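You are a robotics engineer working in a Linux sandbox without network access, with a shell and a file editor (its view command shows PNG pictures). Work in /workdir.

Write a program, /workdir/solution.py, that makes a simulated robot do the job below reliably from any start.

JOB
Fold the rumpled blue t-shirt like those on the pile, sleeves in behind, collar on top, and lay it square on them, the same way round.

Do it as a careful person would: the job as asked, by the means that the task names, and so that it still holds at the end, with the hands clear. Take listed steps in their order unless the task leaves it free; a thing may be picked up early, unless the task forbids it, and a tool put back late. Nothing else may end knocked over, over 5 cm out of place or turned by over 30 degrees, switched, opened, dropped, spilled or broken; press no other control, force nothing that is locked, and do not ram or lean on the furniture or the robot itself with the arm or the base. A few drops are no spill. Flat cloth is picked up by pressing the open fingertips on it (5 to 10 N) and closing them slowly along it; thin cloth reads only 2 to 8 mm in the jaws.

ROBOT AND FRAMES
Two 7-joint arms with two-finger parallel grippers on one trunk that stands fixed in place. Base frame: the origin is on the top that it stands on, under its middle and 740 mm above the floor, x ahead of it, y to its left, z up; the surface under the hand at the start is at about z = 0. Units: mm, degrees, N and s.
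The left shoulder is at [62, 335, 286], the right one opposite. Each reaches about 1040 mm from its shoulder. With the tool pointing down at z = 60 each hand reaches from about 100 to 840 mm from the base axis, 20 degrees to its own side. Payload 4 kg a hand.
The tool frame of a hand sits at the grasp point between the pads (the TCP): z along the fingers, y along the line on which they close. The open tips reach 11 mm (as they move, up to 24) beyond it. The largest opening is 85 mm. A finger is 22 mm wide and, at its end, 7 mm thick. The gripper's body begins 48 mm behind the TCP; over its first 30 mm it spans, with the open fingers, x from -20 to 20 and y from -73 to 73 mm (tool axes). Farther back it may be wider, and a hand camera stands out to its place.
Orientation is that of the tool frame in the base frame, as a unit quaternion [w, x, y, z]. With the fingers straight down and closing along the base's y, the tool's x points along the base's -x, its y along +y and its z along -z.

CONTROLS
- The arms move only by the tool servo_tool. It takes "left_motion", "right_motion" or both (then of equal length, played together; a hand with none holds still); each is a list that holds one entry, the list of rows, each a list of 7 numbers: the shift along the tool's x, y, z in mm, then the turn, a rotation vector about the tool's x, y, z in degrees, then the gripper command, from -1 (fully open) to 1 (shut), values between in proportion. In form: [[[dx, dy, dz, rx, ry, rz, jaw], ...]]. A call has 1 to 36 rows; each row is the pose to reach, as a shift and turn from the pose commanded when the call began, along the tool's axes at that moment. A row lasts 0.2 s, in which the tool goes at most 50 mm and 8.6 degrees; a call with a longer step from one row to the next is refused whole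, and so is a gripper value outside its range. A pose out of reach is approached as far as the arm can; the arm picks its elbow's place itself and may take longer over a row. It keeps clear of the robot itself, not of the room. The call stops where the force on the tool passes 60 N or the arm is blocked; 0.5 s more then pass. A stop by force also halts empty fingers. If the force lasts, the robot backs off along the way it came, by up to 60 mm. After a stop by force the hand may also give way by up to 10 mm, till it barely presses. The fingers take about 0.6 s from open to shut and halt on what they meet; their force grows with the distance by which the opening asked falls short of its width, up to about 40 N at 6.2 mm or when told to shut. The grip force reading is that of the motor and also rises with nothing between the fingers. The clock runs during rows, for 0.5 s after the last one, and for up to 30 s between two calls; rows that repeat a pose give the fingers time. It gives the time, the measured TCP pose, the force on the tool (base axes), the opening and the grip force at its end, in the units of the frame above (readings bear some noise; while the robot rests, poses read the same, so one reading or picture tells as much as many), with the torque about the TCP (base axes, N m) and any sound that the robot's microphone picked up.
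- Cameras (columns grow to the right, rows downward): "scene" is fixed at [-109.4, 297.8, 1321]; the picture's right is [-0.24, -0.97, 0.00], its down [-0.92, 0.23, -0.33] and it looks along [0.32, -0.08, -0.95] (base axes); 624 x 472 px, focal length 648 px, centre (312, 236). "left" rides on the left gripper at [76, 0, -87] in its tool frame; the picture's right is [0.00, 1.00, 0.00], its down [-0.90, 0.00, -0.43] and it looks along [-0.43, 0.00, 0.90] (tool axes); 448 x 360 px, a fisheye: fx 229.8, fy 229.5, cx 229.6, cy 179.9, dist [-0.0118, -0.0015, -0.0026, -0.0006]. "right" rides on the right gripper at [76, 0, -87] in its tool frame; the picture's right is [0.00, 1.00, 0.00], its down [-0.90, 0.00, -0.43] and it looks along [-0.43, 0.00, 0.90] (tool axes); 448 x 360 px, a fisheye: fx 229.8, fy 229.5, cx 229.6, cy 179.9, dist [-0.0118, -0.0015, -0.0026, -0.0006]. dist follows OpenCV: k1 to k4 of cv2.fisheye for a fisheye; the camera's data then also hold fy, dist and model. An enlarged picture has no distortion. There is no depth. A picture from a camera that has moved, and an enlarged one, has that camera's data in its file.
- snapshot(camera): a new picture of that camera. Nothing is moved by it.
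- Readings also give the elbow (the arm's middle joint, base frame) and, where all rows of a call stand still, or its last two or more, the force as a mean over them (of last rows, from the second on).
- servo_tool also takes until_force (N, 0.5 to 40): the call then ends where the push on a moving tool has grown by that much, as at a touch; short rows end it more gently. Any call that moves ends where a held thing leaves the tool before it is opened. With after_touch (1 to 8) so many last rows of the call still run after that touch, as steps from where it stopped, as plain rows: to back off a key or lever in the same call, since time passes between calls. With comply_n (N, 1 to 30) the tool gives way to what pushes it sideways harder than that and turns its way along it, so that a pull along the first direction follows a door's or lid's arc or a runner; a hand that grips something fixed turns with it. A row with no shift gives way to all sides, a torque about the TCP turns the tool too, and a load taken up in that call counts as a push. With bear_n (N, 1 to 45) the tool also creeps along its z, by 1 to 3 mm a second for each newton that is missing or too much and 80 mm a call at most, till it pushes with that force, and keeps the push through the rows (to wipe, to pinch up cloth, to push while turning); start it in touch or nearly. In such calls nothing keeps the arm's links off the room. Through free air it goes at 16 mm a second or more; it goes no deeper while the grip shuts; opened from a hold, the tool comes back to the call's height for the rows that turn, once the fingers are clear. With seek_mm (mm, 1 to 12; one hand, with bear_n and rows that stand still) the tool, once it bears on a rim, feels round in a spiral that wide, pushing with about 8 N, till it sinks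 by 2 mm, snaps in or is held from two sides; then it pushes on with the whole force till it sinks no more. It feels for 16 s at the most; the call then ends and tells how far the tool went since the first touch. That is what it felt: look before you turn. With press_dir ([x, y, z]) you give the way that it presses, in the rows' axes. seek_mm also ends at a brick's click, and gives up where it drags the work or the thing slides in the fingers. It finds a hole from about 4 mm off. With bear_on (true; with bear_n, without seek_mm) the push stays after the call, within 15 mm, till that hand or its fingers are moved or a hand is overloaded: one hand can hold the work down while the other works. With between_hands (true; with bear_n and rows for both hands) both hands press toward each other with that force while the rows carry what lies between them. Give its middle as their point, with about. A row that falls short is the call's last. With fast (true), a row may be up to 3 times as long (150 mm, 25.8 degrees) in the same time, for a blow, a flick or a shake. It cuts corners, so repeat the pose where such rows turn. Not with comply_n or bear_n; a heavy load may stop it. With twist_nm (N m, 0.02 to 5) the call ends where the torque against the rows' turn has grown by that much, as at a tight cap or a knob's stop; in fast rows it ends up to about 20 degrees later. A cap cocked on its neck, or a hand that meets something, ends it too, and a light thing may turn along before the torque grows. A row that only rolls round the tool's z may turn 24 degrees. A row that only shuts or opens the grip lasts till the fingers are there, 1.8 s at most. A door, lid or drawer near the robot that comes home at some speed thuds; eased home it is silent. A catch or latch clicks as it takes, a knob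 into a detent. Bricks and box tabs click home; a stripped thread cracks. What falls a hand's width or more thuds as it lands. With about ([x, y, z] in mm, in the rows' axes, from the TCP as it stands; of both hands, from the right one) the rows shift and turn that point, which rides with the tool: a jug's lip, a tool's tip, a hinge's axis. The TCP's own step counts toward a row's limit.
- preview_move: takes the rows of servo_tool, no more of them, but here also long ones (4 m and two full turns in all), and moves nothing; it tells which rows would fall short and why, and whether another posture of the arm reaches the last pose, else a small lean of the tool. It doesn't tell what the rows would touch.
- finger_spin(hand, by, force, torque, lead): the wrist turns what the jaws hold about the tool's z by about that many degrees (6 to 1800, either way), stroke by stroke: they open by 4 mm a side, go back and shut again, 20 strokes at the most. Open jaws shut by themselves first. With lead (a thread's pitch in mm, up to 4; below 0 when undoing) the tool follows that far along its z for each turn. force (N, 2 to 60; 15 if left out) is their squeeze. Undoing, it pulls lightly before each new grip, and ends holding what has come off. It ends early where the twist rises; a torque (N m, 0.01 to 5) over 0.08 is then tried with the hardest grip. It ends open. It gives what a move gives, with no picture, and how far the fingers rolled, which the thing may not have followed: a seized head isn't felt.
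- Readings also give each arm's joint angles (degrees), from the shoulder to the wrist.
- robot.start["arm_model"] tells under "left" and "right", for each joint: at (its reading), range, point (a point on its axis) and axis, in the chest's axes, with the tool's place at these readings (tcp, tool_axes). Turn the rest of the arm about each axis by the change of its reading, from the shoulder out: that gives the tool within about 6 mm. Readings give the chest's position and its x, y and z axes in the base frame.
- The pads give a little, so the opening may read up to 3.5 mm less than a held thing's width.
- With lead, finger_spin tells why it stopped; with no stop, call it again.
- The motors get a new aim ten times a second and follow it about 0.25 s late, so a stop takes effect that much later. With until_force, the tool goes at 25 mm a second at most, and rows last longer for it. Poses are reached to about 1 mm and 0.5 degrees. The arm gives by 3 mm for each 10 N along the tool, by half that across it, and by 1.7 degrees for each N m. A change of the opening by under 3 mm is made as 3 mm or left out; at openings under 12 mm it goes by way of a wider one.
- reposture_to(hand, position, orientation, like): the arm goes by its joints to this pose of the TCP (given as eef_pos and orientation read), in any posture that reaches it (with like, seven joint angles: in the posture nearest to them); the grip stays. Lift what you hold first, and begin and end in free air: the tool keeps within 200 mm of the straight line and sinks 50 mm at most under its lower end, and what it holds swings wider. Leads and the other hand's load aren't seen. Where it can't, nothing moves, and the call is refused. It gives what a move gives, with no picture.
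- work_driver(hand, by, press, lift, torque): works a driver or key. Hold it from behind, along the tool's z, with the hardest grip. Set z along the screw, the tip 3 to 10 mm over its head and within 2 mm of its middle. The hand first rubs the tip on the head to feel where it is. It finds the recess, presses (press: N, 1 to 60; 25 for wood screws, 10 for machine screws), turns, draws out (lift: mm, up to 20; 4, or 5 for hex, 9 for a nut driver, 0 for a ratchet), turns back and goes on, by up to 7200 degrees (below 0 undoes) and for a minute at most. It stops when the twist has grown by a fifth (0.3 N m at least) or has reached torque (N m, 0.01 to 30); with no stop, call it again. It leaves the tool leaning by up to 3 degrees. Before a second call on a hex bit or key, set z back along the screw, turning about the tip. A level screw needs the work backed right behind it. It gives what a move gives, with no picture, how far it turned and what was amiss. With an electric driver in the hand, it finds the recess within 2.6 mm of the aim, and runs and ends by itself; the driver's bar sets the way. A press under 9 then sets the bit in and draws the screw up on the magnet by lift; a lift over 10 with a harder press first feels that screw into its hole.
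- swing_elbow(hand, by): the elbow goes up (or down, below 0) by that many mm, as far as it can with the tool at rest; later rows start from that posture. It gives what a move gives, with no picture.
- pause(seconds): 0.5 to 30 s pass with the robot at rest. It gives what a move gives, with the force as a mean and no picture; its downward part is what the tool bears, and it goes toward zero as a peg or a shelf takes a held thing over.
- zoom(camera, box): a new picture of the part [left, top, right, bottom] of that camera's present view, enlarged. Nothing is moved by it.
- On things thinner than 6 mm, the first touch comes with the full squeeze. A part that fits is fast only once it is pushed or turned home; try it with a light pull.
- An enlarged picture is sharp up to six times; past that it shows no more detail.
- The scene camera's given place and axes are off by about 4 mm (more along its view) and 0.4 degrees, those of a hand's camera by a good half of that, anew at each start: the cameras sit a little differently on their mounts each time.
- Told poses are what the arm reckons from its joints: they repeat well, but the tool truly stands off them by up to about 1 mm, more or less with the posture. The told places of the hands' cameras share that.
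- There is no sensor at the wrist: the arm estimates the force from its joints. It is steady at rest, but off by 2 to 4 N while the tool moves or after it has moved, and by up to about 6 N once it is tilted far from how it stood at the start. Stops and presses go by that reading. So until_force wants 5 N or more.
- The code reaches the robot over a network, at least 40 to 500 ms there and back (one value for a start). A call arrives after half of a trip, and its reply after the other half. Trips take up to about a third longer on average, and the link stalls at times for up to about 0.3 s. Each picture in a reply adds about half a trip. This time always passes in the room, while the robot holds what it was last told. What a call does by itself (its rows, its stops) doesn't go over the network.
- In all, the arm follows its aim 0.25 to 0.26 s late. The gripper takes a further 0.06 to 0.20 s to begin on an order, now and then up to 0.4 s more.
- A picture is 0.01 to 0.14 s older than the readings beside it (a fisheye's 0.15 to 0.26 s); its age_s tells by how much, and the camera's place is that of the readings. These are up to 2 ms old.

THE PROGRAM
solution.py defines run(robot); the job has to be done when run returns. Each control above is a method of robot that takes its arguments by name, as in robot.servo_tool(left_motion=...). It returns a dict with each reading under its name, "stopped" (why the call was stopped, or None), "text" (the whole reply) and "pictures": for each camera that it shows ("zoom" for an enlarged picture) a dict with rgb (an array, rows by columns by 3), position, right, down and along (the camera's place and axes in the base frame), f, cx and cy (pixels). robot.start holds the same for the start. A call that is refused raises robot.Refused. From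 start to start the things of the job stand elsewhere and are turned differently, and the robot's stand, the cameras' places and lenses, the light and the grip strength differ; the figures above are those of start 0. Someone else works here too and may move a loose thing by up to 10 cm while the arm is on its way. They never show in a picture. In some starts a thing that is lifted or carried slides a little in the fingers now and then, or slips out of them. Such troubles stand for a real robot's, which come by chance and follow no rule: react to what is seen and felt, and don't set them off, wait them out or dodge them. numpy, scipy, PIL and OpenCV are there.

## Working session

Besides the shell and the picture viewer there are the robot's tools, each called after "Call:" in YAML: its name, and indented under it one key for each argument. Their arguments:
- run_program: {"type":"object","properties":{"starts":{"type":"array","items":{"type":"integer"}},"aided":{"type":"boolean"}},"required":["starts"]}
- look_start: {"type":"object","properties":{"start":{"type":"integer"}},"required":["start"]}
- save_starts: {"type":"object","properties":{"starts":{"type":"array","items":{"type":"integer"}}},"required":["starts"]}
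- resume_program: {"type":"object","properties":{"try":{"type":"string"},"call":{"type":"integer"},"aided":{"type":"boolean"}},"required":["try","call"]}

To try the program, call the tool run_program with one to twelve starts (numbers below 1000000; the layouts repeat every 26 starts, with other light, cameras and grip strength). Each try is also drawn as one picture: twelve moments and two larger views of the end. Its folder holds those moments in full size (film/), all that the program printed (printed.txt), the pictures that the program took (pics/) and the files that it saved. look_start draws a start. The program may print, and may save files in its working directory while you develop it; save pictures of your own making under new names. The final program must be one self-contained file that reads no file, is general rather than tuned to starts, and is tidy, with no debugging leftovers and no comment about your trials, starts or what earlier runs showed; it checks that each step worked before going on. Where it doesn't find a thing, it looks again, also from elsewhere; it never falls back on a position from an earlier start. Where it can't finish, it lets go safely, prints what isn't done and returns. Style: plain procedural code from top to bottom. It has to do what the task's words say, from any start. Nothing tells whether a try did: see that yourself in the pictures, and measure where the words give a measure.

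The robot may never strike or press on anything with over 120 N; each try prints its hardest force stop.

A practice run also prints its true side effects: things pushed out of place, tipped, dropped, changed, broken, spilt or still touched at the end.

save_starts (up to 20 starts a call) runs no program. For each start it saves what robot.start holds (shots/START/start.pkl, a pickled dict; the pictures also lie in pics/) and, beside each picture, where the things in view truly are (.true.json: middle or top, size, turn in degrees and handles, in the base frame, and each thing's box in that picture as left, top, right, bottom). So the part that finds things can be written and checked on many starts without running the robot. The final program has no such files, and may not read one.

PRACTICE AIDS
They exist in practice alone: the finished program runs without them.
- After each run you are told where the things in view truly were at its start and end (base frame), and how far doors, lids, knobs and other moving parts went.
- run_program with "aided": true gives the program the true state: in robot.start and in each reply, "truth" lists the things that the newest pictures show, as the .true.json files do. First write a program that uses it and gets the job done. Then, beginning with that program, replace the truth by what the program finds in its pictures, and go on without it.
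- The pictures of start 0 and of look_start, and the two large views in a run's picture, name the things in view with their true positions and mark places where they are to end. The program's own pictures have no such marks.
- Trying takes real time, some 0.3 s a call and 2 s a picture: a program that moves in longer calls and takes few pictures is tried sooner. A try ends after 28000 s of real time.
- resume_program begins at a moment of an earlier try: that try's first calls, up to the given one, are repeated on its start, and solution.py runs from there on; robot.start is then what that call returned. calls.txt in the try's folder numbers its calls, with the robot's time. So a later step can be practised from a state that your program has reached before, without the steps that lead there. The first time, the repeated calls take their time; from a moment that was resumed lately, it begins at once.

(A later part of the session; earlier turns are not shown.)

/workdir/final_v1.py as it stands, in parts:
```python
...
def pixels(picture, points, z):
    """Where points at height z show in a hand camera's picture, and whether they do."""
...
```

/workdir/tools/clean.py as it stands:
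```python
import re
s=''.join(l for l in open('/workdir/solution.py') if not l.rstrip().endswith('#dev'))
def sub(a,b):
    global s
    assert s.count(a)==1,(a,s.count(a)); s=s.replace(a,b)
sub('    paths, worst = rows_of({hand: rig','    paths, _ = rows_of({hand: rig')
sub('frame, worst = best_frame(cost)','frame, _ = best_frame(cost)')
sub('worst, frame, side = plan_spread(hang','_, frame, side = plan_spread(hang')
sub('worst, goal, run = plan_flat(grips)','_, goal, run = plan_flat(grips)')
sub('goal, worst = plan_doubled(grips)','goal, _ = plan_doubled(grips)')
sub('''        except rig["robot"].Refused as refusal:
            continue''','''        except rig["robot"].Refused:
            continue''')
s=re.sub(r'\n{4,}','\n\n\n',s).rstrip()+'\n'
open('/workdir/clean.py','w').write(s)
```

```bash
cd /workdir && sed -n 420,508p clean.py; sed -n 1346,1455p clean.py
```

```text
def wrist_turn(hand, point, closing, spin):
    """The yaw, from the arm's heading, at which a hand closes along a line and has room for a spin."""
    return near(bearing(1j * closing) - heading(hand, point), -np.clip(spin / 2, -75, 75), 180)


def spin_to(points, goals):
    """How far each wrist turns when a pair of hands goes from points to goals."""
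    return {hand: swing(points, goals) - bearing(goals[hand] - base) + bearing(points[hand] - base) for hand, base in rig["base"].items()}


def gather(points, approach, press=7, shifts=None):
    """After the legs of an approach, press the open fingertips on the cloth at points and shut them. By the pile, a hand feels its way down."""
    by_pile = [hand for hand, point in points.items() if in_pile(point) > -45]
    move(*approach, *[leg({hand: aim(z=max(z, (PILE_Z + 25) * (hand in by_pile))) for hand in points}, step)
                      for z, step in ((70, 70), (16, 30), (3, 10))])
    for hand in by_pile:
        move(leg({hand: aim(z=3)}, 5), until_force=6)
    shifts = shifts or dict.fromkeys(points, 0)
    try:
        move(leg({hand: aim() for hand in points}, rows=2),
             leg({hand: aim(spot(hand) + 0.6 * shifts[hand], gap=20) for hand in points}, rows=3),
             leg({hand: aim(spot(hand) + shifts[hand], gap=SHUT) for hand in points}), bear_n=press)
    except RuntimeError:
        move(leg({hand: aim(gap=SHUT) for hand in points}))


def pinch(points, closings, goals=None, gap=NARROW, **options):
    """Pinch the cloth at points, with the fingers shutting along closings.

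    A pair of hands is turned so that it can go on to goals. Near the bench a hand leans away from it.
    """
    above = {}
    for hand, point in points.items():
        yaw = heading(hand, point) + wrist_turn(hand, point, closings[hand], spin_to(points, goals)[hand] if goals else 0)
        lean = np.clip(0.45 * (inside(world["bench"], point) + 135), 0, 24) * (world["bench"][0][1] / turn(yaw)).real * turn(yaw)
        above[hand] = aim(point, 240, yaw, gap, lean)
    world["missed"] += points.values()
    gather(points, [leg(above, 100)], **options)
    if not all(holds(hand) for hand in points):
        let_go(list(points))
        raise Missed
    world["missed"] = []


def pair_leg(points, z, step=45):
    """A leg for two hands that cloth joins; they stay above the pile."""
    lowest = {hand: (PILE_Z + 10) * (in_pile(points[hand]) > -25) for hand in HANDS}
    return leg({hand: aim(points[hand], max(z, lowest[hand])) for hand in HANDS}, step, paired=True)


def spanned(points, span):
    """Two points, moved along their line till they are span apart."""
    middle = sum(points.values()) / 2
    return {hand: middle + unit(point - middle) * span / 2 for hand, point in points.items()}


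def gates(points):
    """The places that a pair of hands passes on its way to points, if those are beside the robot or behind it."""
    middle, span = sum(points.values()) / 2, abs(points["left"] - points["right"])
    if abs(middle.imag) > 420:
        passes = [(440 - 380j, 45)] * int(middle.real < 330)
    else:
        passes = [(190 - 110j, 20), (-170 - 170j, -5)] * int(middle.real < 0)
    lines = [centre + span / 2 * turn(way) * np.array([1, -1]) for centre, way in passes]
    return [dict(zip(HANDS, line if middle.imag < 0 else line.conj()[::-1])) for line in lines]


def come_back():
    """Take the hands back through the gates that they have passed."""
    passed = [gate for gate in rig["gates"][::-1] if sum(gate.values()).real > sum(spots().values()).real - 200]
    if passed:
        z = max(rig["state"]["left"][2], 400)
        move(pair_leg(spots(), z - 100, 60), *[pair_leg(gate, z, 60) for gate in passed])
    rig["gates"] = []


def let_go(hands, gap=36):
    """Open the hands and draw them out of the cloth."""
    move(leg({hand: aim(gap=gap) for hand in hands}, rows=2))
    draw_out(hands)


def draw_out(hands):
    tips = {hand: rig["state"][hand][:3] - rig["sent"][hand][1].apply([0, 0, 55]) for hand in hands}
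    move(leg({hand: aim(complex(*tip[:2]), tip[2]) for hand, tip in tips.items()}, 25),
         leg({hand: aim(z=max(tip[2], 200)) for hand, tip in tips.items()}, 50, paired=len(hands) > 1))

# ------------------------------------------------------------------ seeing



def side_options(frame, margin=0):
    """For each side fold and each hand at the collar: the cost of carrying from frame to the pile."""
    costs = {}
    for option, cost in world["sides"].items():
        start, end = placed(frame, side_grips(*option)), placed(world["pile"], side_grips(*option))
        for hand, spin in spin_to(start, end).items():
            cost = cost + over(abs(wrist_turn(hand, start[hand], 1j * frame[1], spin) + spin), 150)
        costs[option] = cost + pinch_cost(start, 1j * frame[1], margin) + 0.3 * over(abs(swing(start, end)), 90)
    return costs


def waist_grips(frame, edges):
    """Where each hand takes the flat shirt on the line of the fold, and the cost of reaching there."""
    across = edges[:, None] - np.arange(SHIRT_HALF - WIDE_GRIP, 110, 8)
    in_frame = 1j * across * [[1], [-1]]
    on_table = place(frame, in_frame - world["waist"])
    options = []
    for hands in (HANDS, HANDS[::-1]):
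        reach = pinch_cost(dict(zip(hands, (on_table[0][:, None], on_table[1]))), frame[1], 0)
        cost = reach - 0.4 * np.add.outer(*across) + 0.25 * world["doubled"][OUTWARD[hands[0]]]
        best = np.unravel_index(np.argmin(cost), cost.shape)
        options.append((cost[best], dict(zip(hands, on_table[[0, 1], best])), dict(zip(hands, in_frame[[0, 1], best])), reach[best]))
    return min(options, key=lambda option: option[0])[1:]


def plan_doubled(grips):
    """Where to lay the doubled shirt from these grips, so that a side fold can be taken."""
    def cost(frame):
        total = path_cost(frame, grips, [70], [-100, -210, 25 - WAIST_LINE])
        total = total + 2.5 * np.minimum.reduce(list(side_options(frame, 20).values()))
        total = total + sum(crowding(place(frame, p), 35) for p in mesh([-150, -220, -FOLD_LENGTH], [-100, 100]))
        total = total + 0.3 * sum(crowding(place(frame, p), 20) for p in (73j, -73j, *mesh([-90, -230, -FOLD_LENGTH], [-SHIRT_HALF, SHIRT_HALF])))
        total = total + 0.5 * pile_cost(frame, -FOLD_LENGTH, -20, SHIRT_HALF, 20)
        total = total + sum(overhang(place(frame, p), 70) for p in mesh([70, -FOLD_LENGTH], [-SHIRT_HALF, SHIRT_HALF]))
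        return total + swept_cost(frame, -FOLD_LENGTH, 50, SHIRT_HALF, 55) + 0.1 * swept_cost(frame, -290, -100, SLEEVE_HALF, 50)

    return best_frame(cost)


def fold_length(frame, points, grips):
    """Hang the flat shirt by its waist and lay it down doubled, with its hem behind."""
    goal, _ = plan_doubled(grips)
    hang = world["waist"] - NARROW / 2
    pinch(points, dict.fromkeys(HANDS, frame[1]), goals=placed(goal, grips, -hang))
    lift(0, hang + 70)
    grips = tauten(grips, 40)
    carry(pair_leg(placed(goal, grips, 65), hang + 90, 55))
    lay(laying(goal, grips, ((70, hang + 35), (-hang / 2, hang / 2 - 15), (15 - hang, 25), (-hang, 20))))
    return "doubled", place(goal, mesh([20, -FOLD_LENGTH - 20], [-280, 280]))


def take_hem(hand, point, way):
    """Pinch farther along a way till the jaws hold the hem under the chest too, or the hands get too near. Tells how much farther."""
    farther = 0
    while abs(spot("left") - spot("right")) > 218 and rig["reading"][hand + "_opening"] < DOUBLE_FOLD:
        farther += 15
        with suppress(RuntimeError):
            move(leg({hand: aim(gap=NARROW)}, rows=4), bear_n=5)
        gather({hand: point}, [leg({hand: aim(z=rig["state"][hand][2] + 30, gap=NARROW)}, 20), leg({hand: aim(point + farther * way)})], press=10)
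        check_hold(hand)
    return farther


def fold_sides(frame, length):
    """Hang the doubled shirt by one side fold and lay it on the pile with both sides behind."""
    locate_pile(pile_box()[0][0])
    unwind(20)
    costs = side_options(frame)
    side, collar_hand = min(costs, key=costs.get)
    grips = side_grips(side, collar_hand, length)
    pile = place(world["pile"], (length - FOLD_LENGTH) / 2 + 3), world["pile"][1]
    pinch(placed(frame, grips), dict.fromkeys(HANDS, 1j * frame[1]), goals=placed(pile, grips), press=10)
    grips[collar_hand] -= take_hem(collar_hand, place(frame, grips[collar_hand]), -frame[1])
    lift(-200j * side * frame[1], NEAR_LINE + SLEEVE_HALF + 40)
    grips = tauten(grips, 24)
    rig["gates"] = gates(placed(pile, grips, -1j * side * NEAR_LINE))
    there, down = to_pile(pile, grips)
    carry(*there, leg({}, rows=7))
    lay(down)
    return "piled", None


def put_down():
    """Lower whatever is held to a free part of the table and let go. Tells where."""
    free = PLAN[::8, ::8].ravel()
    centre = free[np.argmin(crowding(free, 260) + sum(strain(hand, free, 300, 650) for hand in HANDS))]
    for attempt in range(4):
        order = sorted(HANDS, key=lambda hand: (holds(hand), rig["state"][hand][2]))
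        try:
            if attempt > 1:
                move(leg({order[0]: aim(gap=NARROW)}, rows=3))
                unwind(0)
                rig["gates"] = []
            elif attempt or max(inside(world["bench"], point) for point in spots().values()) > -BENCH_GAP:
                move(leg({hand: aim(spot(hand) + 40 * unit(centre - spot(hand)), rig["state"][hand][2] + 40) for hand in HANDS}, 20))
            come_back()
            for hand in order:
                if holds(hand) and not holds(OTHER[hand]):
                    move(leg({hand: aim(z=max(rig["state"][hand][2], 700))}))
                    move(make_way(hand, rest(OTHER[hand])), leg({OTHER[hand]: rest(OTHER[hand])}, 80),
                         leg({hand: aim(centre, 760, heading(hand, centre), lean=0j)}, 60), leg({}, rows=3), leg({hand: aim(z=120)}, 60))
                let_go([hand], NARROW)
            break
        except RuntimeError as trouble:
            print("Stopped while putting the shirt down:", trouble)
    return centre + mesh([-250, 250], [-250, 250])
```

```bash
cd /workdir && cat > /tmp/meas.py <<'EOF'
import sys, glob, json, cv2, numpy as np
sys.path[:0] = ['/workdir', '/workdir/tools']
import final_v1 as S
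piles = {105:(498,-450,-28),106:(383,169,104),107:(-206,-155,-143),108:(377,154,95),109:(152,-617,-90),110:(441,-369,-33),111:(493,-412,-56),112:(462,-513,-43),113:(-276,-213,-129),114:(379,175,98),115:(472,-411,-55)}
def load(p):
    d = json.load(open(p[:-4]+'.json')); d = {k:(np.array(v) if isinstance(v,list) and k!='dist' else v) for k,v in d.items()}
    d['rgb'] = cv2.imread(p); return d
def rect(pic, c, d, z, sc=1.0):
    a = np.arange(230,-230,-1/sc); b = np.arange(190,-190,-1/sc)
    P = c + d*(a[:,None] + 1j*b[None,:])
    col,row,seen = S.pixels(pic,P,z)
    im = cv2.remap(pic['rgb'],col,row,cv2.INTER_CUBIC)
    return im, seen
ims=[]
for s,(x,y,t) in piles.items():
    ps = sorted(glob.glob(f'/workdir/runs/021_start{s}/pics/*.png'))
    c, d = complex(x,y), np.exp(1j*np.radians(t+90))
    im, seen = rect(load(ps[-1]), c, d, 56)
    def box(l,w,col):
        cv2.rectangle(im,(int(190-w),int(230-l)),(int(190+w),int(230+l)),col,1)
    box(186,143,(0,255,0)); box(186+25,143+25,(0,0,255)); box(186-25,143-25,(0,0,255))
    cv2.putText(im,str(s),(3,16),cv2.FONT_HERSHEY_SIMPLEX,0.6,(0,0,0),2)
    ims.append(im)
ps = sorted(glob.glob(f'/workdir/runs/021_start104/pics/*.png'))
im,_ = rect(load(ps[-1]), -219-219j, np.exp(1j*np.radians(-141+90)), 39)
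def box(l,w,col): cv2.rectangle(im,(int(190-w),int(230-l)),(int(190+w),int(230+l)),col,1)
box(186,143,(0,255,0)); cv2.putText(im,'104 pile',(3,16),cv2.FONT_HERSHEY_SIMPLEX,0.6,(0,0,0),2); ims.append(im)
for k in range(2):
    part=ims[6*k:6*k+6]
    cv2.imwrite(f'/tmp/m{k}.png',cv2.resize(np.vstack([np.hstack(part[i:i+3]) for i in range(0,6,3)]),None,fx=1.25,fy=1.25,interpolation=cv2.INTER_CUBIC))
EOF
python3 /tmp/meas.py
```

```text
(no output)
```

View /tmp/m0.png

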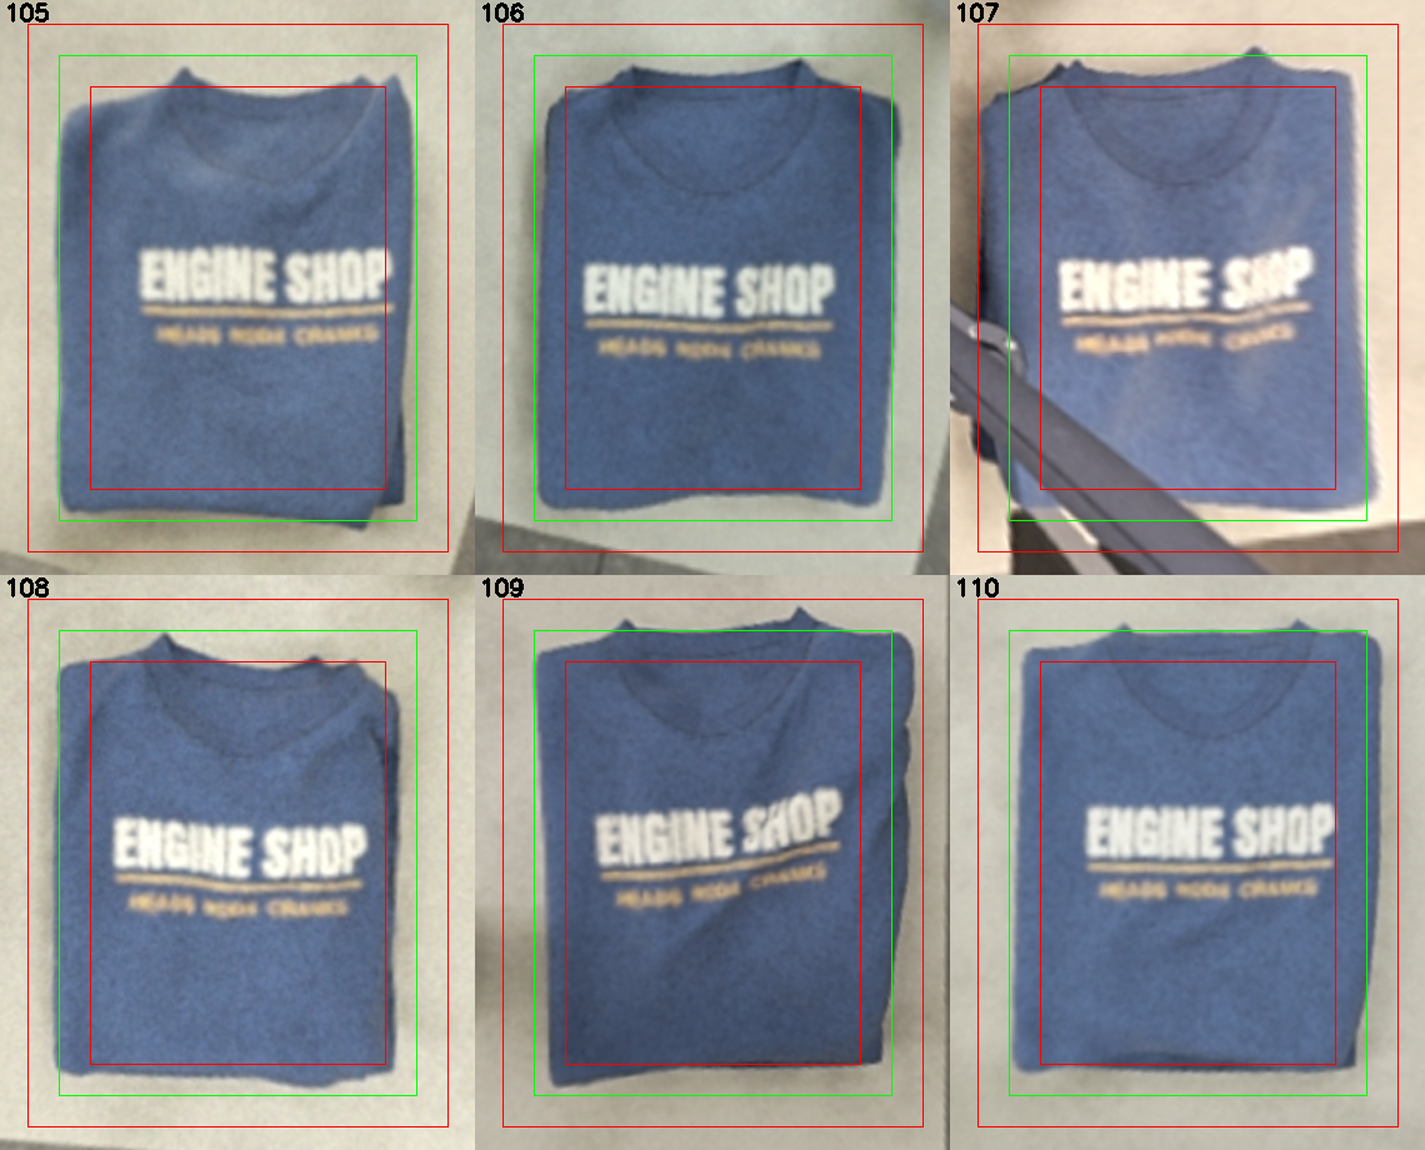

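View /tmp/m1.png

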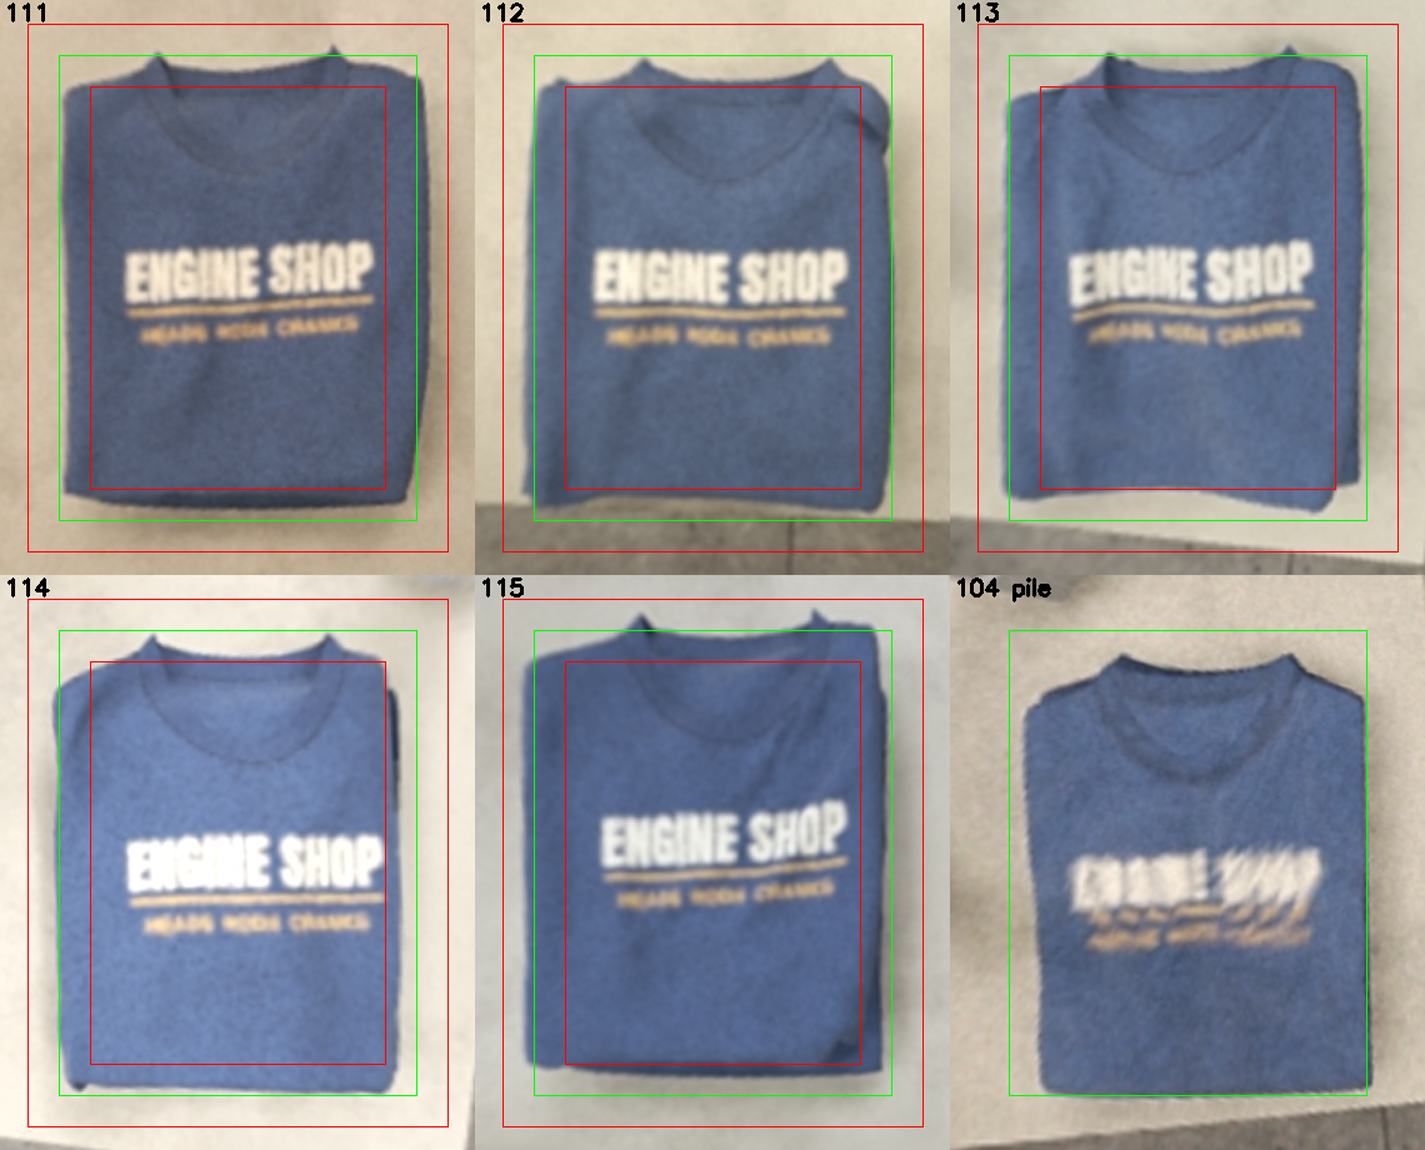

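```bash
cd /workdir && cat runs/021_start104/printed.txt; cat tools/fake.py | head -60; cat tools/kin.py; grep -n "^def carry" -B1 -A45 clean.py
```

```text
Starting again: an arm has fallen short
Not done: I can't find the shirt.
# kinematics-free dry run: catches exceptions and over-long rows
import sys,pickle,json,numpy as np,os
from scipy.spatial.transform import Rotation as Rot
class Refused(Exception): pass
class R:
    Refused=Refused
    def __init__(s,i):
        s.start=pickle.load(open(f'/workdir/shots/{i}/start.pkl','rb')); s.start['truth']=json.load(open(f'/workdir/shots/{i}/pics/000_scene.true.json'))['things']; s.s=dict(s.start)
    def servo_tool(s,fast=False,**kw):
        for h in ('left','right'):
            if h+'_motion' in kw:
                rows=np.array(kw[h+'_motion'][0]); assert len(rows)<=36
                a=np.vstack([np.zeros(7),rows]); k=3 if fast else 1
                assert np.linalg.norm(np.diff(a[:,:3],axis=0),axis=1).max()<=50*k
                r=Rot.from_rotvec(a[:,3:6],degrees=True); assert np.degrees((r[:-1].inv()*r[1:]).magnitude()).max()<=8.6*k
                q=s.s[h+'_orientation']; R0=Rot.from_quat([*q[1:],q[0]])
                s.s[h+'_eef_pos']=(s.s[h+'_eef_pos']+R0.apply(rows[-1,:3])).tolist(); q=(R0*r[-1]).as_quat(); s.s[h+'_orientation']=[q[3],*q[:3]]
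        s.s['t']+=0.2*len(rows)+0.7
        return dict(s.s)
    def reposture_to(s,hand,position,orientation,like=None):
        s.s[hand+'_eef_pos']=position; s.s[hand+'_orientation']=orientation; return dict(s.s)
    def snapshot(s,camera): return {'pictures':{camera:s.start['pictures']['scene']}}
sys.path.insert(0,'/workdir'); import solution
os.chdir('/tmp'); open('log.txt','w'); solution.run(R(int(sys.argv[1]))); print(''.join(l[:95].rstrip()+'\n' for l in open('log.txt')))
import numpy as np, pickle
from scipy.spatial.transform import Rotation as Rot
def rod(a,t):
    K=np.array([[0,-a[2],a[1]],[a[2],0,-a[0]],[-a[1],a[0],0]])
    return np.eye(3)+np.sin(t)*K+(1-np.cos(t))*K@K
class Arm:
    def __init__(s,start,h):
        m=start['arm_model'][h]; c=np.array(start['chest position'])
        s.at=np.array(m['at']); s.rng=np.array(m['range']); s.pt=np.array(m['point'])+c
        s.ax=np.array(m['axis']); s.ax/=np.linalg.norm(s.ax,axis=1)[:,None]
        s.tcp=np.array(m['tcp'])+c; s.R=Rot.from_matrix(np.array(m['tool_axes']).T).as_matrix()
    def fk(s,q):
        R=np.eye(3);t=np.zeros(3);P=[];A=[]
        for i in range(7):
            P.append(R@s.pt[i]+t);A.append(R@s.ax[i])
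            r=rod(s.ax[i],np.radians(q[i]-s.at[i])); t=t+R@(s.pt[i]-r@s.pt[i]); R=R@r
        return R@s.tcp+t,R@s.R,np.array(P),np.array(A)
    def ik(s,p,R,q,it=60,margin=3):
        q=np.array(q,float)
        for k in range(it):
            p0,R0,P,A=s.fk(q)
            e=np.r_[(p-p0)/300,Rot.from_matrix(R@R0.T).as_rotvec()]
            if np.linalg.norm(e)<1e-3: break
            J=np.vstack([np.cross(A,p0-P).T/300,A.T])
            w=np.ones(7)
            for _ in range(2):
                Jw=J*w; dq=w*(Jw.T@np.linalg.solve(Jw@Jw.T+1e-3*np.eye(6),e))
                w=np.where(((q<=s.rng[:,0]+margin+.1)&(dq<0))|((q>=s.rng[:,1]-margin-.1)&(dq>0)),0,w)
            dq=np.degrees(dq); dq*=min(1,20/np.abs(dq).max())
            q=np.clip(q+dq,s.rng[:,0]+margin,s.rng[:,1]-margin)
        return q,np.linalg.norm(e)
def Rz(a): return Rot.from_euler('z',a,degrees=True).as_matrix()
def tool(yaw=0,tilt=0,roll=0):
    return Rz(yaw)@Rot.from_euler('y',-tilt,degrees=True).as_matrix()@np.diag([1.,-1,-1])@Rz(roll)
1171-
1172:def carry(*legs):
1173-    """Move the hanging shirt and let it come to rest."""
1174-    move(*legs, leg({}, rows=3))
1175-    check_hold(*HANDS)
1176-
1177-
1178-def laying(frame, grips, path):
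1179-    """Legs that take the grips through a path of (offset in the frame, z)."""
1180-    return [pair_leg(placed(frame, grips, offset), z) for offset, z in path]
1181-
1182-
1183-def lay(legs):
1184-    move(*legs, leg(both(gap=36), rows=2))
1185-    draw_out(HANDS)
1186-
1187-
1188-def plan_spread(half, sleeve):
1189-    """Where to lay a shirt that hangs by a sleeve and a hem corner, so that its shoulders or its free sleeve can be taken.
1190-
1191-    Tells the cost, the frame of the held line at the end, and each hand's side in it.
1192-    """
1193-    landmarks = np.array([-80 + 330j, -239 + 270j, -330 + 150j, -345 - 40j, -100 + 315j, -355 - 5j, -365 - 165j])
1194-
1195-    def cost(frame, side):
1196-        grips = apart(side * half)
1197-        total = 1.5 * path_cost(frame, grips, [-SPREAD_RUN], [-180, 0])
1198-        total = total + sum(overhang(point, 0) for point in placed(frame, grips).values())
1199-        limits = (-100, [0]), (0, [-200j, 200j]), (150, mesh([-380], [-250, 250])), (150, mesh([-SPREAD_RUN], [-130, 130]))
1200-        total = total + sum(2 * overhang(place(frame, point), most) for most, points in limits for point in points)
1201-        total = total + swept_cost(frame, -SPREAD_RUN, 0, half, 85) + 120 * over(frame[1].real)
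1202-        for hand in HANDS:
1203-            *neck, one, other, tip = (place(frame, point) for point in (landmarks if side * OUTWARD[hand] > 0 else landmarks.conj()))
1204-            bad = sum(crowding(point, 45) for point in neck) + 2 * crowding(other, 60)
1205-            bad = bad + hindrance(one, 25) + hindrance(other, 25) + 2 * either_way(one, other, 280, 720)
1206-            bad = bad + 0.6 * (crowding(tip, 50) + by_bench(tip, 25))
1207-            total = total + (1.0 if hand == sleeve else 0.15) * np.minimum(bad, 250 + 0.1 * bad)
1208-        return total
1209-
1210-    (frame, worst), side = min(((best_frame(lambda f: cost(f, side)), side) for side in (1, -1)), key=lambda option: option[0][1])
1211-    return worst, frame, side
1212-
1213-
1214-def spread(hang, sleeve):
1215-    """Draw the shirt taut between the hands and lay it down. Tells the stage and where it lies."""
1216-    _, frame, side = plan_spread(hang / 2, sleeve)
1217-    slack, wider = (placed(frame, apart(side * span / 2), 120 - SPREAD_RUN) for span in (hang - 170, hang - 110))
```

View /workdir/runs/021_start104/film/10_252s.png

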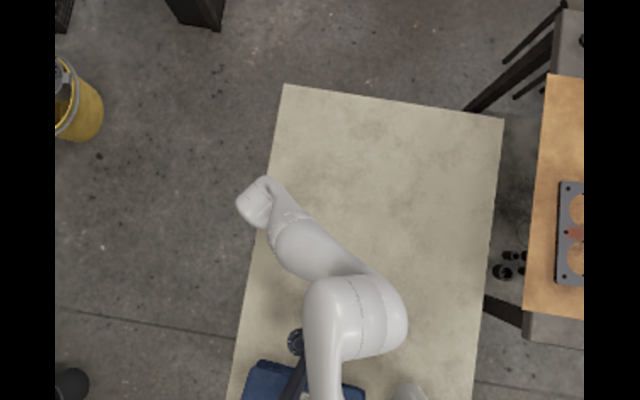

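```bash
cd /workdir && for s in 107 113; do echo == $s; cat runs/021_start$s/printed.txt; done; grep -l "side fold" runs/0{17,18,19,20}_start*/log.txt | while read f; do s=$(echo $f | sed 's/.*start\([0-9]*\).*/\1/'); m=$((s%26)); case $m in 0|3|9|14|21|24) echo "$f mod $m";; esac; done
```

```text
== 107
The shirt doesn't lie neatly; folding it again.
The shirt doesn't lie neatly; folding it again.
The shirt lies folded on the pile.
== 113
The shirt doesn't lie neatly; folding it again.
The shirt doesn't lie neatly; folding it again.
The shirt lies folded on the pile.
runs/017_start26/log.txt mod 0
runs/017_start29/log.txt mod 3
runs/017_start35/log.txt mod 9
runs/017_start47/log.txt mod 21
runs/018_start55/log.txt mod 3
runs/018_start61/log.txt mod 9
runs/019_start76/log.txt mod 24
runs/019_start78/log.txt mod 0
runs/019_start81/log.txt mod 3
runs/019_start92/log.txt mod 14
runs/020_start40/log.txt mod 14
runs/020_start73/log.txt mod 21
runs/020_start87/log.txt mod 9
```

```bash
cd /workdir && sed -n 925,1118p clean.py; sed -n 1150,1172p clean.py; head -36 runs/021_start104/calls.txt | tr '\n' ';'
```

```text
def any_closing(hand, point, wish):
    """The wished line of closing, or one on which both fingertips touch where the tool has to tilt or the pile is near."""
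    out = point - rig["base"][hand]
    if abs(least_tilt(np.array([abs(out)]), np.zeros(1))[0]) > 3.5:
        return 1j * unit(out)
    angles = np.arange(-90, 90, 10)
    ways = unit(wish) * turn(angles)
    one, other = (np.clip(in_pile(point + reach * ways), -25, 15) for reach in (28, -28))
    return ways[np.argmin(abs(one - other) + 0.05 * abs(angles))]


def apart(half, along=0):
    """Grips in a frame, to both sides of its axis."""
    return {hand: along + 1j * OUTWARD[hand] * half for hand in HANDS}


def placed(frame, points, offset=0):
    return {hand: place(frame, point + offset) for hand, point in points.items()}


def best_frame(cost):
    """The frame on the table with the least cost, and that cost."""
    origins = PLAN[::16, ::16][inside(world["table"], PLAN[::16, ::16]) > -40]
    ways = turn(np.arange(0, 360, 10.0))
    for size in (10, 4, 0):
        frames = np.repeat(origins, len(ways)), np.tile(ways, len(origins))
        costs = cost(frames)
        origin, way = (part[np.argmin(costs)] for part in frames)
        steps = size * np.arange(-4, 5)
        origins, ways = origin + mesh(steps, steps), way * turn(steps / 4)
    return (origin, way), costs.min()


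def look(points, z=5, hands=HANDS):
    """Take a picture of points with the empty hand that sees them best."""
    options = []
    for hand in hands:
        headings = OUTWARD[hand] * np.arange(-80, 171, 10.0)
        radius, out, swivel = (a.ravel() for a in np.meshgrid(np.arange(260, 601, 40.0), headings, np.arange(-90, 91, 30.0)))
        stand = rig["base"][hand] + radius * turn(out)
        eye = stand + 76 * turn(out + swivel)
        seen = (points - eye[:, None]) / turn(out + swivel)[:, None]
        height = LOOK_Z + 110 - z
        cost = (over(seen.real, 0.3 * height) + 0.3 * over(-0.6 * height, seen.real) + 0.7 * over(-0.8 * height, seen.real)
                + over(abs(seen.imag), height)).max(1) + 400 * rig["dazzled"][hand]
        cost += 0.2 * abs(eye - points.mean()) + 0.05 * abs(stand - spot(hand)) + 0.1 * abs(swivel)
        cost += 5 * (over(120, off_line(POST, rig["base"][hand], stand)) + over(150, abs(eye - POST))) + over(abs(out), 100)
        if holds(OTHER[hand]):
            for busy in rig["busy"]:
                cost += 5 * (clash({hand: stand, OTHER[hand]: busy}) + over(250, np.minimum(abs(stand - busy), abs(eye - busy) + 30)))
        i = np.argmin(cost)
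        options.append((cost[i], hand, aim(stand[i], LOOK_Z, out[i] + swivel[i], OPEN, 0j)))
    _, hand, goal = min(options, key=lambda option: option[0])
    return hand, goal


def view_of(points, z=5):
    """A plan view of points, with the other hand out of the way."""
    unwind(100)
    hand, goal = look(points, z)
    legs = leg({hand: goal, OTHER[hand]: rest(OTHER[hand])}, 100), leg({}, rows=1)
    try:
        move(*legs)
    except RuntimeError:
        unwind(0)
        move(*legs)
    return plan_view(photo(hand), z)


# ------------------------------------------------------------------ the steps of the job

def glance(stands):
    """Pictures from hands at (degrees outward, radius, yaw outward)."""
    move(leg({hand: aim(rig["base"][hand] + radius * turn(out * OUTWARD[hand]), LOOK_Z, yaw * OUTWARD[hand], OPEN, 0j)
              for hand, (out, radius, yaw) in stands.items()}, 100), leg({}, rows=2))
    return [photo(hand) for hand in stands]


def survey():
    """Find the table, the bench beside it, the pile and roughly the shirt."""
    unwind(0)
    pictures = []
    for out, radius in ((30, 380), (-15, 380), (75, 380), (160, 330)):
        if "pile" in world:
            break
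        pictures += glance(dict.fromkeys(HANDS, (out, radius, out)))
        if out < 75:
            continue
        for hand in HANDS:
            if out < 90 and rig["dazzled"][OTHER[hand]] and not rig["dazzled"][hand]:
                pictures += glance({hand: (-65, 560, 0)})
        clear = [picture for picture in pictures if not glaring(picture)]
        views = [plan_view(picture, 0) for picture in (clear if len(clear) > 3 else pictures)]
        world["table"] = find_table(views)
        world["on_table"] = inside(world["table"], PLAN) > 0
        world["bench"] = find_bench([plan_view(picture, BENCH_Z) for picture in clear or pictures])
        cloth = np.any([view["cloth"] for view in views], axis=0) & world["on_table"]
        printed = np.any([opened(view["print"], 3) for view in views], axis=0) & world["on_table"]
        for centre in patches(printed) + (patches(opened(cloth, 21)) if out > 90 else []):
            if "pile" not in world:
                locate_pile(centre)
    if "pile" not in world:
        raise RuntimeError("I can't find the pile")
    loose = opened(cloth & (inside(pile_box(), PLAN) < -40), 21)
    if not loose.any():
        raise RuntimeError("I can't find the shirt")
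    return PLAN[loose]


def locate_pile(centre):
    for _ in range(2):
        frame = find_pile(view_of(centre + 230 * turn(np.arange(0, 360, 45)), PILE_Z - 5), centre)
        if frame:
            world["pile"] = frame
            if abs(pile_box()[0][0] - centre) < 60:
                return
            centre = pile_box()[0][0]


def ring(points, margin=30):
    """A few points round a set of points."""
    ways = turn(np.arange(0, 360, 30))
    return points[np.argmax((points / ways[:, None]).real, axis=1)] + margin * ways


def seek_shirt(points):
    """A view of the loose shirt, which is looked for at points and then all over the table."""
    parts = [place(world["table"][0], along + mesh([-250, 250], [-300, 300])) for along in (0, 350, -350)]
    for area in (ring(points), *parts):
        view = find_shirt(view_of(area))
        if view["pile_moved"]:
            locate_pile(pile_box()[0][0])
            view = find_shirt(view)
        if view["shirt"].any():
            return view
    return None


def see_shirt(points):
    """A view of the loose shirt, which is expected at points, with its yoke and its chest where they show; or None."""
    for _ in range(3):
        view = seek_shirt(points)
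        if view is None:
            break
        view["yoke"], view["edges"] = find_yoke(view)
        view["chest"] = find_print(view, view["shirt"])
        if view["yoke"] or view["chest"]:
            points = (place(view["yoke"], top_edge(np.linspace(-250, 250, 9))) if view["yoke"]
                      else place(view["chest"], mesh([-200, -WAIST_LINE], [-230, 230])))
            if sample(view["seen"], points).all():
                break
            continue
        cut = ndimage.binary_dilation(view["shirt"]) & ~view["seen"] & world["on_table"]
        if cut.sum() * CELL < 200:
            break
        points = np.r_[PLAN[view["shirt"]], PLAN[cut] + 0.3 * (PLAN[cut] - PLAN[view["shirt"]].mean())]
    return view


def take_heap(view):
    """Take a heap by its top. Tells the hand."""
    eye = complex(*view["eye"][:2])
    centre = eye + 0.9 * (PLAN[view["shirt"]].mean() - eye)
    hand = min(HANDS, key=lambda h: strain(h, centre, 190) + 15 * (h == sleeve_hand()))
    move(leg({hand: aim(centre, 240, heading(hand, centre), OPEN, 0j), OTHER[hand]: rest(OTHER[hand])}, 100),
         leg({hand: aim(z=130)}, 60), leg({hand: aim(z=72)}, 25), leg({hand: aim(gap=20)}, rows=2), leg({hand: aim(gap=SHUT)}))
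    check_hold(hand)
    return hand


def corner_for(hand, view, target=None):
    """The cost and the place of pinching a corner of the shirt: near target, or else far out."""
    cloth = view["shirt"] | ~view["known"]
    depth = depth_in(cloth)
    rim = PLAN[view["shirt"] & (depth > 12) & (depth < 16)]
    if not len(rim):
        rim = PLAN[view["shirt"]]
    out = abs(rim - PLAN[view["shirt"]].mean())
    cost = 0.3 * (out.max() - out) if target is None else 1.5 * abs(rim - target)
    cost += 500 * sample(ndimage.uniform_filter(cloth.astype(np.float32), 45), rim)
    cost += 5 * crowding(rim, 25) + 3 * hindrance(rim, 15) + 2 * strain(hand, rim, 250, 750)
    cost += 3 * shunned(rim, 60)
    return cost.min(), rim[np.argmin(cost)]


def take_corner(view, hand, point):
    """Pinch the shirt at a point by its outline."""
    move(leg({OTHER[hand]: rest(OTHER[hand])}, 100))
    pinch({hand: point}, {hand: any_closing(hand, point, 1j * (point - PLAN[view["shirt"]].mean()))})


def trail(holder, top):
    """Hang the shirt from one hand and lay its lowest part on the table.

            top = max(length + 50 if landing < 330 else top - 230, sink + 90)
        else:
            tip = points[np.argmin(points.real + hindrance(place(frame, points), 20))]
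            return place(frame, points[abs(points - tip) < 32].mean()), frame[1], length
        legs = [leg({holder: aim(start, min(top + 60, 800))}, 80), leg({}, rows=2)]
    raise RuntimeError("no tail of the shirt shows on the table")


def tauten(grips, most):
    """Draw the hands apart till the cloth between them pulls. Tells the grips, as far apart as they then are."""
    span = abs(spot("left") - spot("right"))
    move(pair_leg(spanned(spots(), span + most), rig["state"]["left"][2], 5), until_force=6)
    check_hold(*HANDS)
    return spanned(grips, abs(spot("left") - spot("right")) - 5)


def lift(shift, z):
    """Raise what both hands have pinched, toward the bulk of the cloth."""
    move(leg(both(z=60), 35), pair_leg({hand: spot(hand) + shift for hand in HANDS}, z, 60))
    check_hold(*HANDS)


def carry(*legs):
1 8.0 s reposture_to;2 15.5 s reposture_to;3 16.7 s servo_tool;4 16.7 s snapshot;5 16.8 s snapshot;6 18.6 s servo_tool;7 18.7 s snapshot;8 18.8 s snapshot;9 21.2 s servo_tool;10 21.2 s snapshot;11 21.3 s snapshot;12 23.7 s servo_tool;13 23.8 s snapshot;14 25.4 s servo_tool;15 25.5 s snapshot;16 33.9 s servo_tool;17 33.9 s snapshot;18 39.8 s reposture_to;19 47.2 s servo_tool;20 48.4 s servo_tool;21 54.6 s servo_tool;22 54.6 s snapshot;23 58.3 s servo_tool;24 61.5 s servo_tool;25 63.1 s servo_tool;26 69.5 s servo_tool;27 69.6 s snapshot;28 72.4 s servo_tool;29 75.6 s servo_tool;30 78.6 s servo_tool;31 82.7 s servo_tool;32 88.2 s servo_tool;33 90.0 s servo_tool;34 91.8 s servo_tool;35 91.8 s snapshot;36 94.1 s servo_tool;
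```

```bash
cd /workdir && for f in runs/019_start78 runs/020_start40 runs/020_start87 runs/020_start73 runs/019_start92; do echo "=== $f"; grep -n -A14 "^side fold" $f/log.txt | cut -c1-235 | head -18; done; python3 -c "
import pickle,numpy as np
s=pickle.load(open('shots/0/start.pkl','rb'))
print(s['arm_model']['left']['range'],s['arm_model']['right']['range'])"
```

```text
=== runs/019_start78
149:side fold [530,252]@45.4 1 left cost 2 [[357,289],[194,124]] to [-114,-348]@-50.3 [[-60,-180],[-209,-1]]
150-  83 t 261.4 real 3891  l[358,288,28] f[1,0,0] o50.4 J[2,33,-8,133,16,15,-69] r[192,123,26] f[-1,-1,3] o49.6 J[51,50,-36,100,41,44,117]
151-  84 t 268.9 real 4165  l[360,287,29] f[1,-1,10] o6.0 J[2,32,-7,134,16,14,-69] r[193,125,28] f[1,0,11] o3.6 J[51,50,-37,100,41,44,117]
152-  85 t 272.6 real 4256  l[498,149,556] f[-1,-1,-1] o5.2 J[13,16,-15,45,5,102,-71] r[324,-20,552] f[0,-1,-3] o3.6 J[18,-7,-44,78,23,78,163]
153-   OFF left [3,-1,-5] 1.0 []
154-   OFF right [3,0,-4] 0.4 []
155-  86 t 274.1 real 4280  l[505,155,555] f[-4,-5,-1] o5.2 J[12,16,-15,45,5,102,-70] r[317,-26,551] f[4,3,-2] o3.6 J[19,-8,-43,79,21,78,164]
156-taut 250 from 231, grips 232
157-  87 t 282.8 real 4475  l[-134,-254,571] f[-1,4,-3] o4.8 J[55,14,-59,76,1,40,-59] r[-297,-89,584] f[4,-2,0] o3.6 J[22,-23,-72,56,-43,105,14]
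158-   OFF left [-1,2,-4] 0.7 []
159-  88 t 283.9 real 4513  l[-134,-256,574] f[-3,2,-3] o4.8 J[55,14,-59,75,1,40,-59] r[-297,-90,584] f[5,-3,1] o3.6 J[22,-23,-72,56,-43,105,14]
160-  89 snap left
161-  90 snap right
162-   turns [112,127,127]
163-  91 t 288.7 real 4663  l[-216,-328,421] f[-2,3,-3] o4.3 J[83,31,-44,70,22,39,-76] r[-394,-159,417] f[4,-1,0] o3.6 J[14,-35,-100,60,-38,104,1]
=== runs/020_start40
275:side fold [516,287]@43.6 1 left cost 24 [[335,320],[167,160]] to [-59,-278]@-36.0 [[-59,-94],[-247,42]]
276-  148 t 432.7 real 5194  l[336,320,27] f[-1,-1,2] o49.9 J[-2,32,-5,138,16,11,-62] r[166,159,27] f[0,0,1] o49.9 J[50,58,-50,94,53,54,105]
277-Traceback (most recent call last):
278-  File "solution.py", line 1664, in run
279-    undone = job()
280-  File "solution.py", line 1641, in job
281-    result = next_step(stage, view) if len(world["missed"]) < 3 else None
282-             ~~~~~~~~~^^^^^^^^^^^^^
283-  File "solution.py", line 1542, in next_step
284-    return fold_sides((frame[0], frame[1] * turn(skew)), length)
285-  File "solution.py", line 1463, in fold_sides
286-    pinch(placed(frame, grips), dict.fromkeys(HANDS, 1j * frame[1]), goals=placed(pile, grips), press=10)
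287-    ~~~~~^^^^^^^^^^^^^^^^^^^^^^^^^^^^^^^^^^^^^^^^^^^^^^^^^^^^^^^^^^^^^^^^^^^^^^^^^^^^^^^^^^^^^^^^^^^^^^^^
288-  File "solution.py", line 482, in pinch
289-    gather(points, [leg(above, 100)], **options)
=== runs/020_start87
269:side fold [217,291]@151.9 1 left cost 57 [[229,116],[435,6]] to [-135,-328]@-39.3 [[-112,-154],[-293,-6]]
270-   turns [247,262,336]
271-   turns [247,265,262]
272-   turns [247,265,262]
273-   turns [247,265,262]
274-  145 t 436.5 real 4888  l[227,116,28] f[1,0,1] o50.0 J[40,32,-16,139,39,13,-63] r[434,6,27] f[-2,-1,4] o50.4 J[27,50,-32,96,47,47,68]
275-   turns [247,262,262]
276-   turns [247,262,262]
277-   turns [247,262,262]
278-  146 t 444.1 real 5045  l[228,115,28] f[-1,0,9] o6.8 J[40,32,-15,139,39,12,-63] r[435,8,29] f[-3,0,10] o4.4 J[27,50,-32,97,48,46,67]
279-   turns [220,235,237]
280-  147 t 448.0 real 5123  l[315,289,558] f[1,0,-2] o6.0 J[-11,-15,-10,74,-6,104,27] r[527,172,550] f[-2,1,-1] o4.0 J[35,36,-44,28,34,84,96]
281-   OFF left [0,-3,-3] 0.4 []
282-   OFF right [4,1,-7] 0.8 []
283-  148 t 449.8 real 5144 stopped in row 3 (right hand): the force on the tool changed by as much as was asked; the commanded pose now lies on the row's line, as far along as the tool got l[308,293,557] f[3,-1,-1] o6.0 J[-11,-16,-10,
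=== runs/020_start73
120:side fold [300,16]@116.0 1 left cost 15 [[208,-135],[312,-349]] to [-328,45]@-140.9 [[-160,-11],[25,140]]
121-  74 t 222.0 real 2020  l[208,-139,32] f[0,2,-1] o50.8 J[56,48,-27,97,30,42,-34] r[314,-352,26] f[-1,2,5] o50.4 J[-9,31,-6,140,16,12,-76]
122-   OFF left [1,-3,5] 0.5 []
123-  75 t 229.6 real 2222  l[208,-142,28] f[1,-1,10] o6.4 J[56,48,-27,97,30,41,-34] r[316,-351,28] f[0,2,10] o6.8 J[-10,31,-6,139,16,13,-75]
124-  76 t 232.9 real 2293  l[383,-52,556] f[1,0,0] o3.6 J[32,20,-36,41,17,102,6] r[489,-263,557] f[-1,1,0] o6.4 J[-4,12,-20,49,6,105,-76]
125-   OFF left [0,-4,-5] 0.6 []
126-   OFF right [0,1,-4] 0.4 []
127-  77 t 234.2 real 2314  l[377,-42,556] f[2,-4,-2] o3.6 J[31,19,-36,43,16,102,7] r[494,-273,556] f[-3,6,0] o6.4 J[-5,12,-20,48,6,104,-75]
128-taut 250 from 231, grips 238
129-   steered 5 ['[-8,4]', '[-10,8]']
130-  78 t 242.8 real 2457  l[-239,81,586] f[3,3,-4] o3.6 J[30,-16,-67,62,-37,103,-133] r[-49,221,579] f[-2,-1,-1] o5.2 J[62,20,-59,51,17,80,-74]
131-  79 snap left
132-  80 snap right
133-  81 t 250.7 real 2635  l[-190,4,89] f[0,-1,0] o36.4 J[-11,-56,-116,95,-34,69,-108] r[16,160,86] f[0,2,1] o35.6 J[68,44,-41,98,35,46,-86]
134-   turns [110,117,143]
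--
249:side fold [341,21]@112.2 1 left cost 17 [[238,-121],[327,-340]] to [-328,44]@-140.7 [[-162,-13],[21,137]]
250-  145 t 445.8 real 4925  l[240,-121,26] f[1,1,3] o50.0 J[52,48,-27,97,30,42,-26] r[329,-341,27] f[-1,2,2] o49.6 J[-6,31,-4,139,15,10,-81]
=== runs/019_start92
114:side fold [219,269]@138.3 1 left cost 41 [[217,71],[381,-76]] to [-55,-281]@-35.8 [[-73,-84],[-252,45]]
115-   turns [444,459,486]
116-   turns [444,472,459]
117-   turns [444,472,459]
118-   turns [444,472,459]
119-  67 t 196.7 real 2422  l[218,71,26] f[0,1,3] o50.0 J[44,35,-20,133,39,18,-56] r[379,-72,27] f[-1,-1,4] o50.8 J[34,42,-21,114,49,37,46]
120-   turns [444,459,459]
121-   turns [444,459,459]
122-   turns [444,459,459]
123-  68 t 200.6 real 2578  l[219,70,28] f[2,0,9] o4.3 J[43,34,-20,133,39,18,-56] r[380,-70,29] f[-1,0,10] o4.7 J[33,42,-22,114,48,37,47]
124-hem missed 4.3
125-  69 t 203.0 real 2649  l[218,71,26] f[0,0,2] o50.0 J[44,35,-20,133,39,18,-56] r[380,-70,29] f[-1,0,10] o4.7 J[33,42,-22,114,48,37,47]
126-  70 t 205.3 real 2703  l[228,61,27] f[0,1,1] o50.4 J[43,35,-20,131,38,19,-54] r[380,-71,29] f[0,0,9] o4.7 J[34,42,-21,114,49,37,46]
127-  71 t 208.5 real 2790  l[229,60,28] f[-1,0,9] o6.5 J[43,35,-21,130,37,20,-54] r[380,-71,29] f[2,-1,8] o4.7 J[33,42,-21,114,49,37,46]
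128-   turns [615,630,646]
[[-175.0, 175.0], [-126.0, 126.0], [-175.0, 175.0], [2.0, 145.0], [-175.0, 175.0], [-117.0, 117.0], [-175.0, 175.0]] [[-175.0, 175.0], [-126.0, 126.0], [-175.0, 175.0], [2.0, 145.0], [-175.0, 175.0], [-117.0, 117.0], [-175.0, 175.0]]
```

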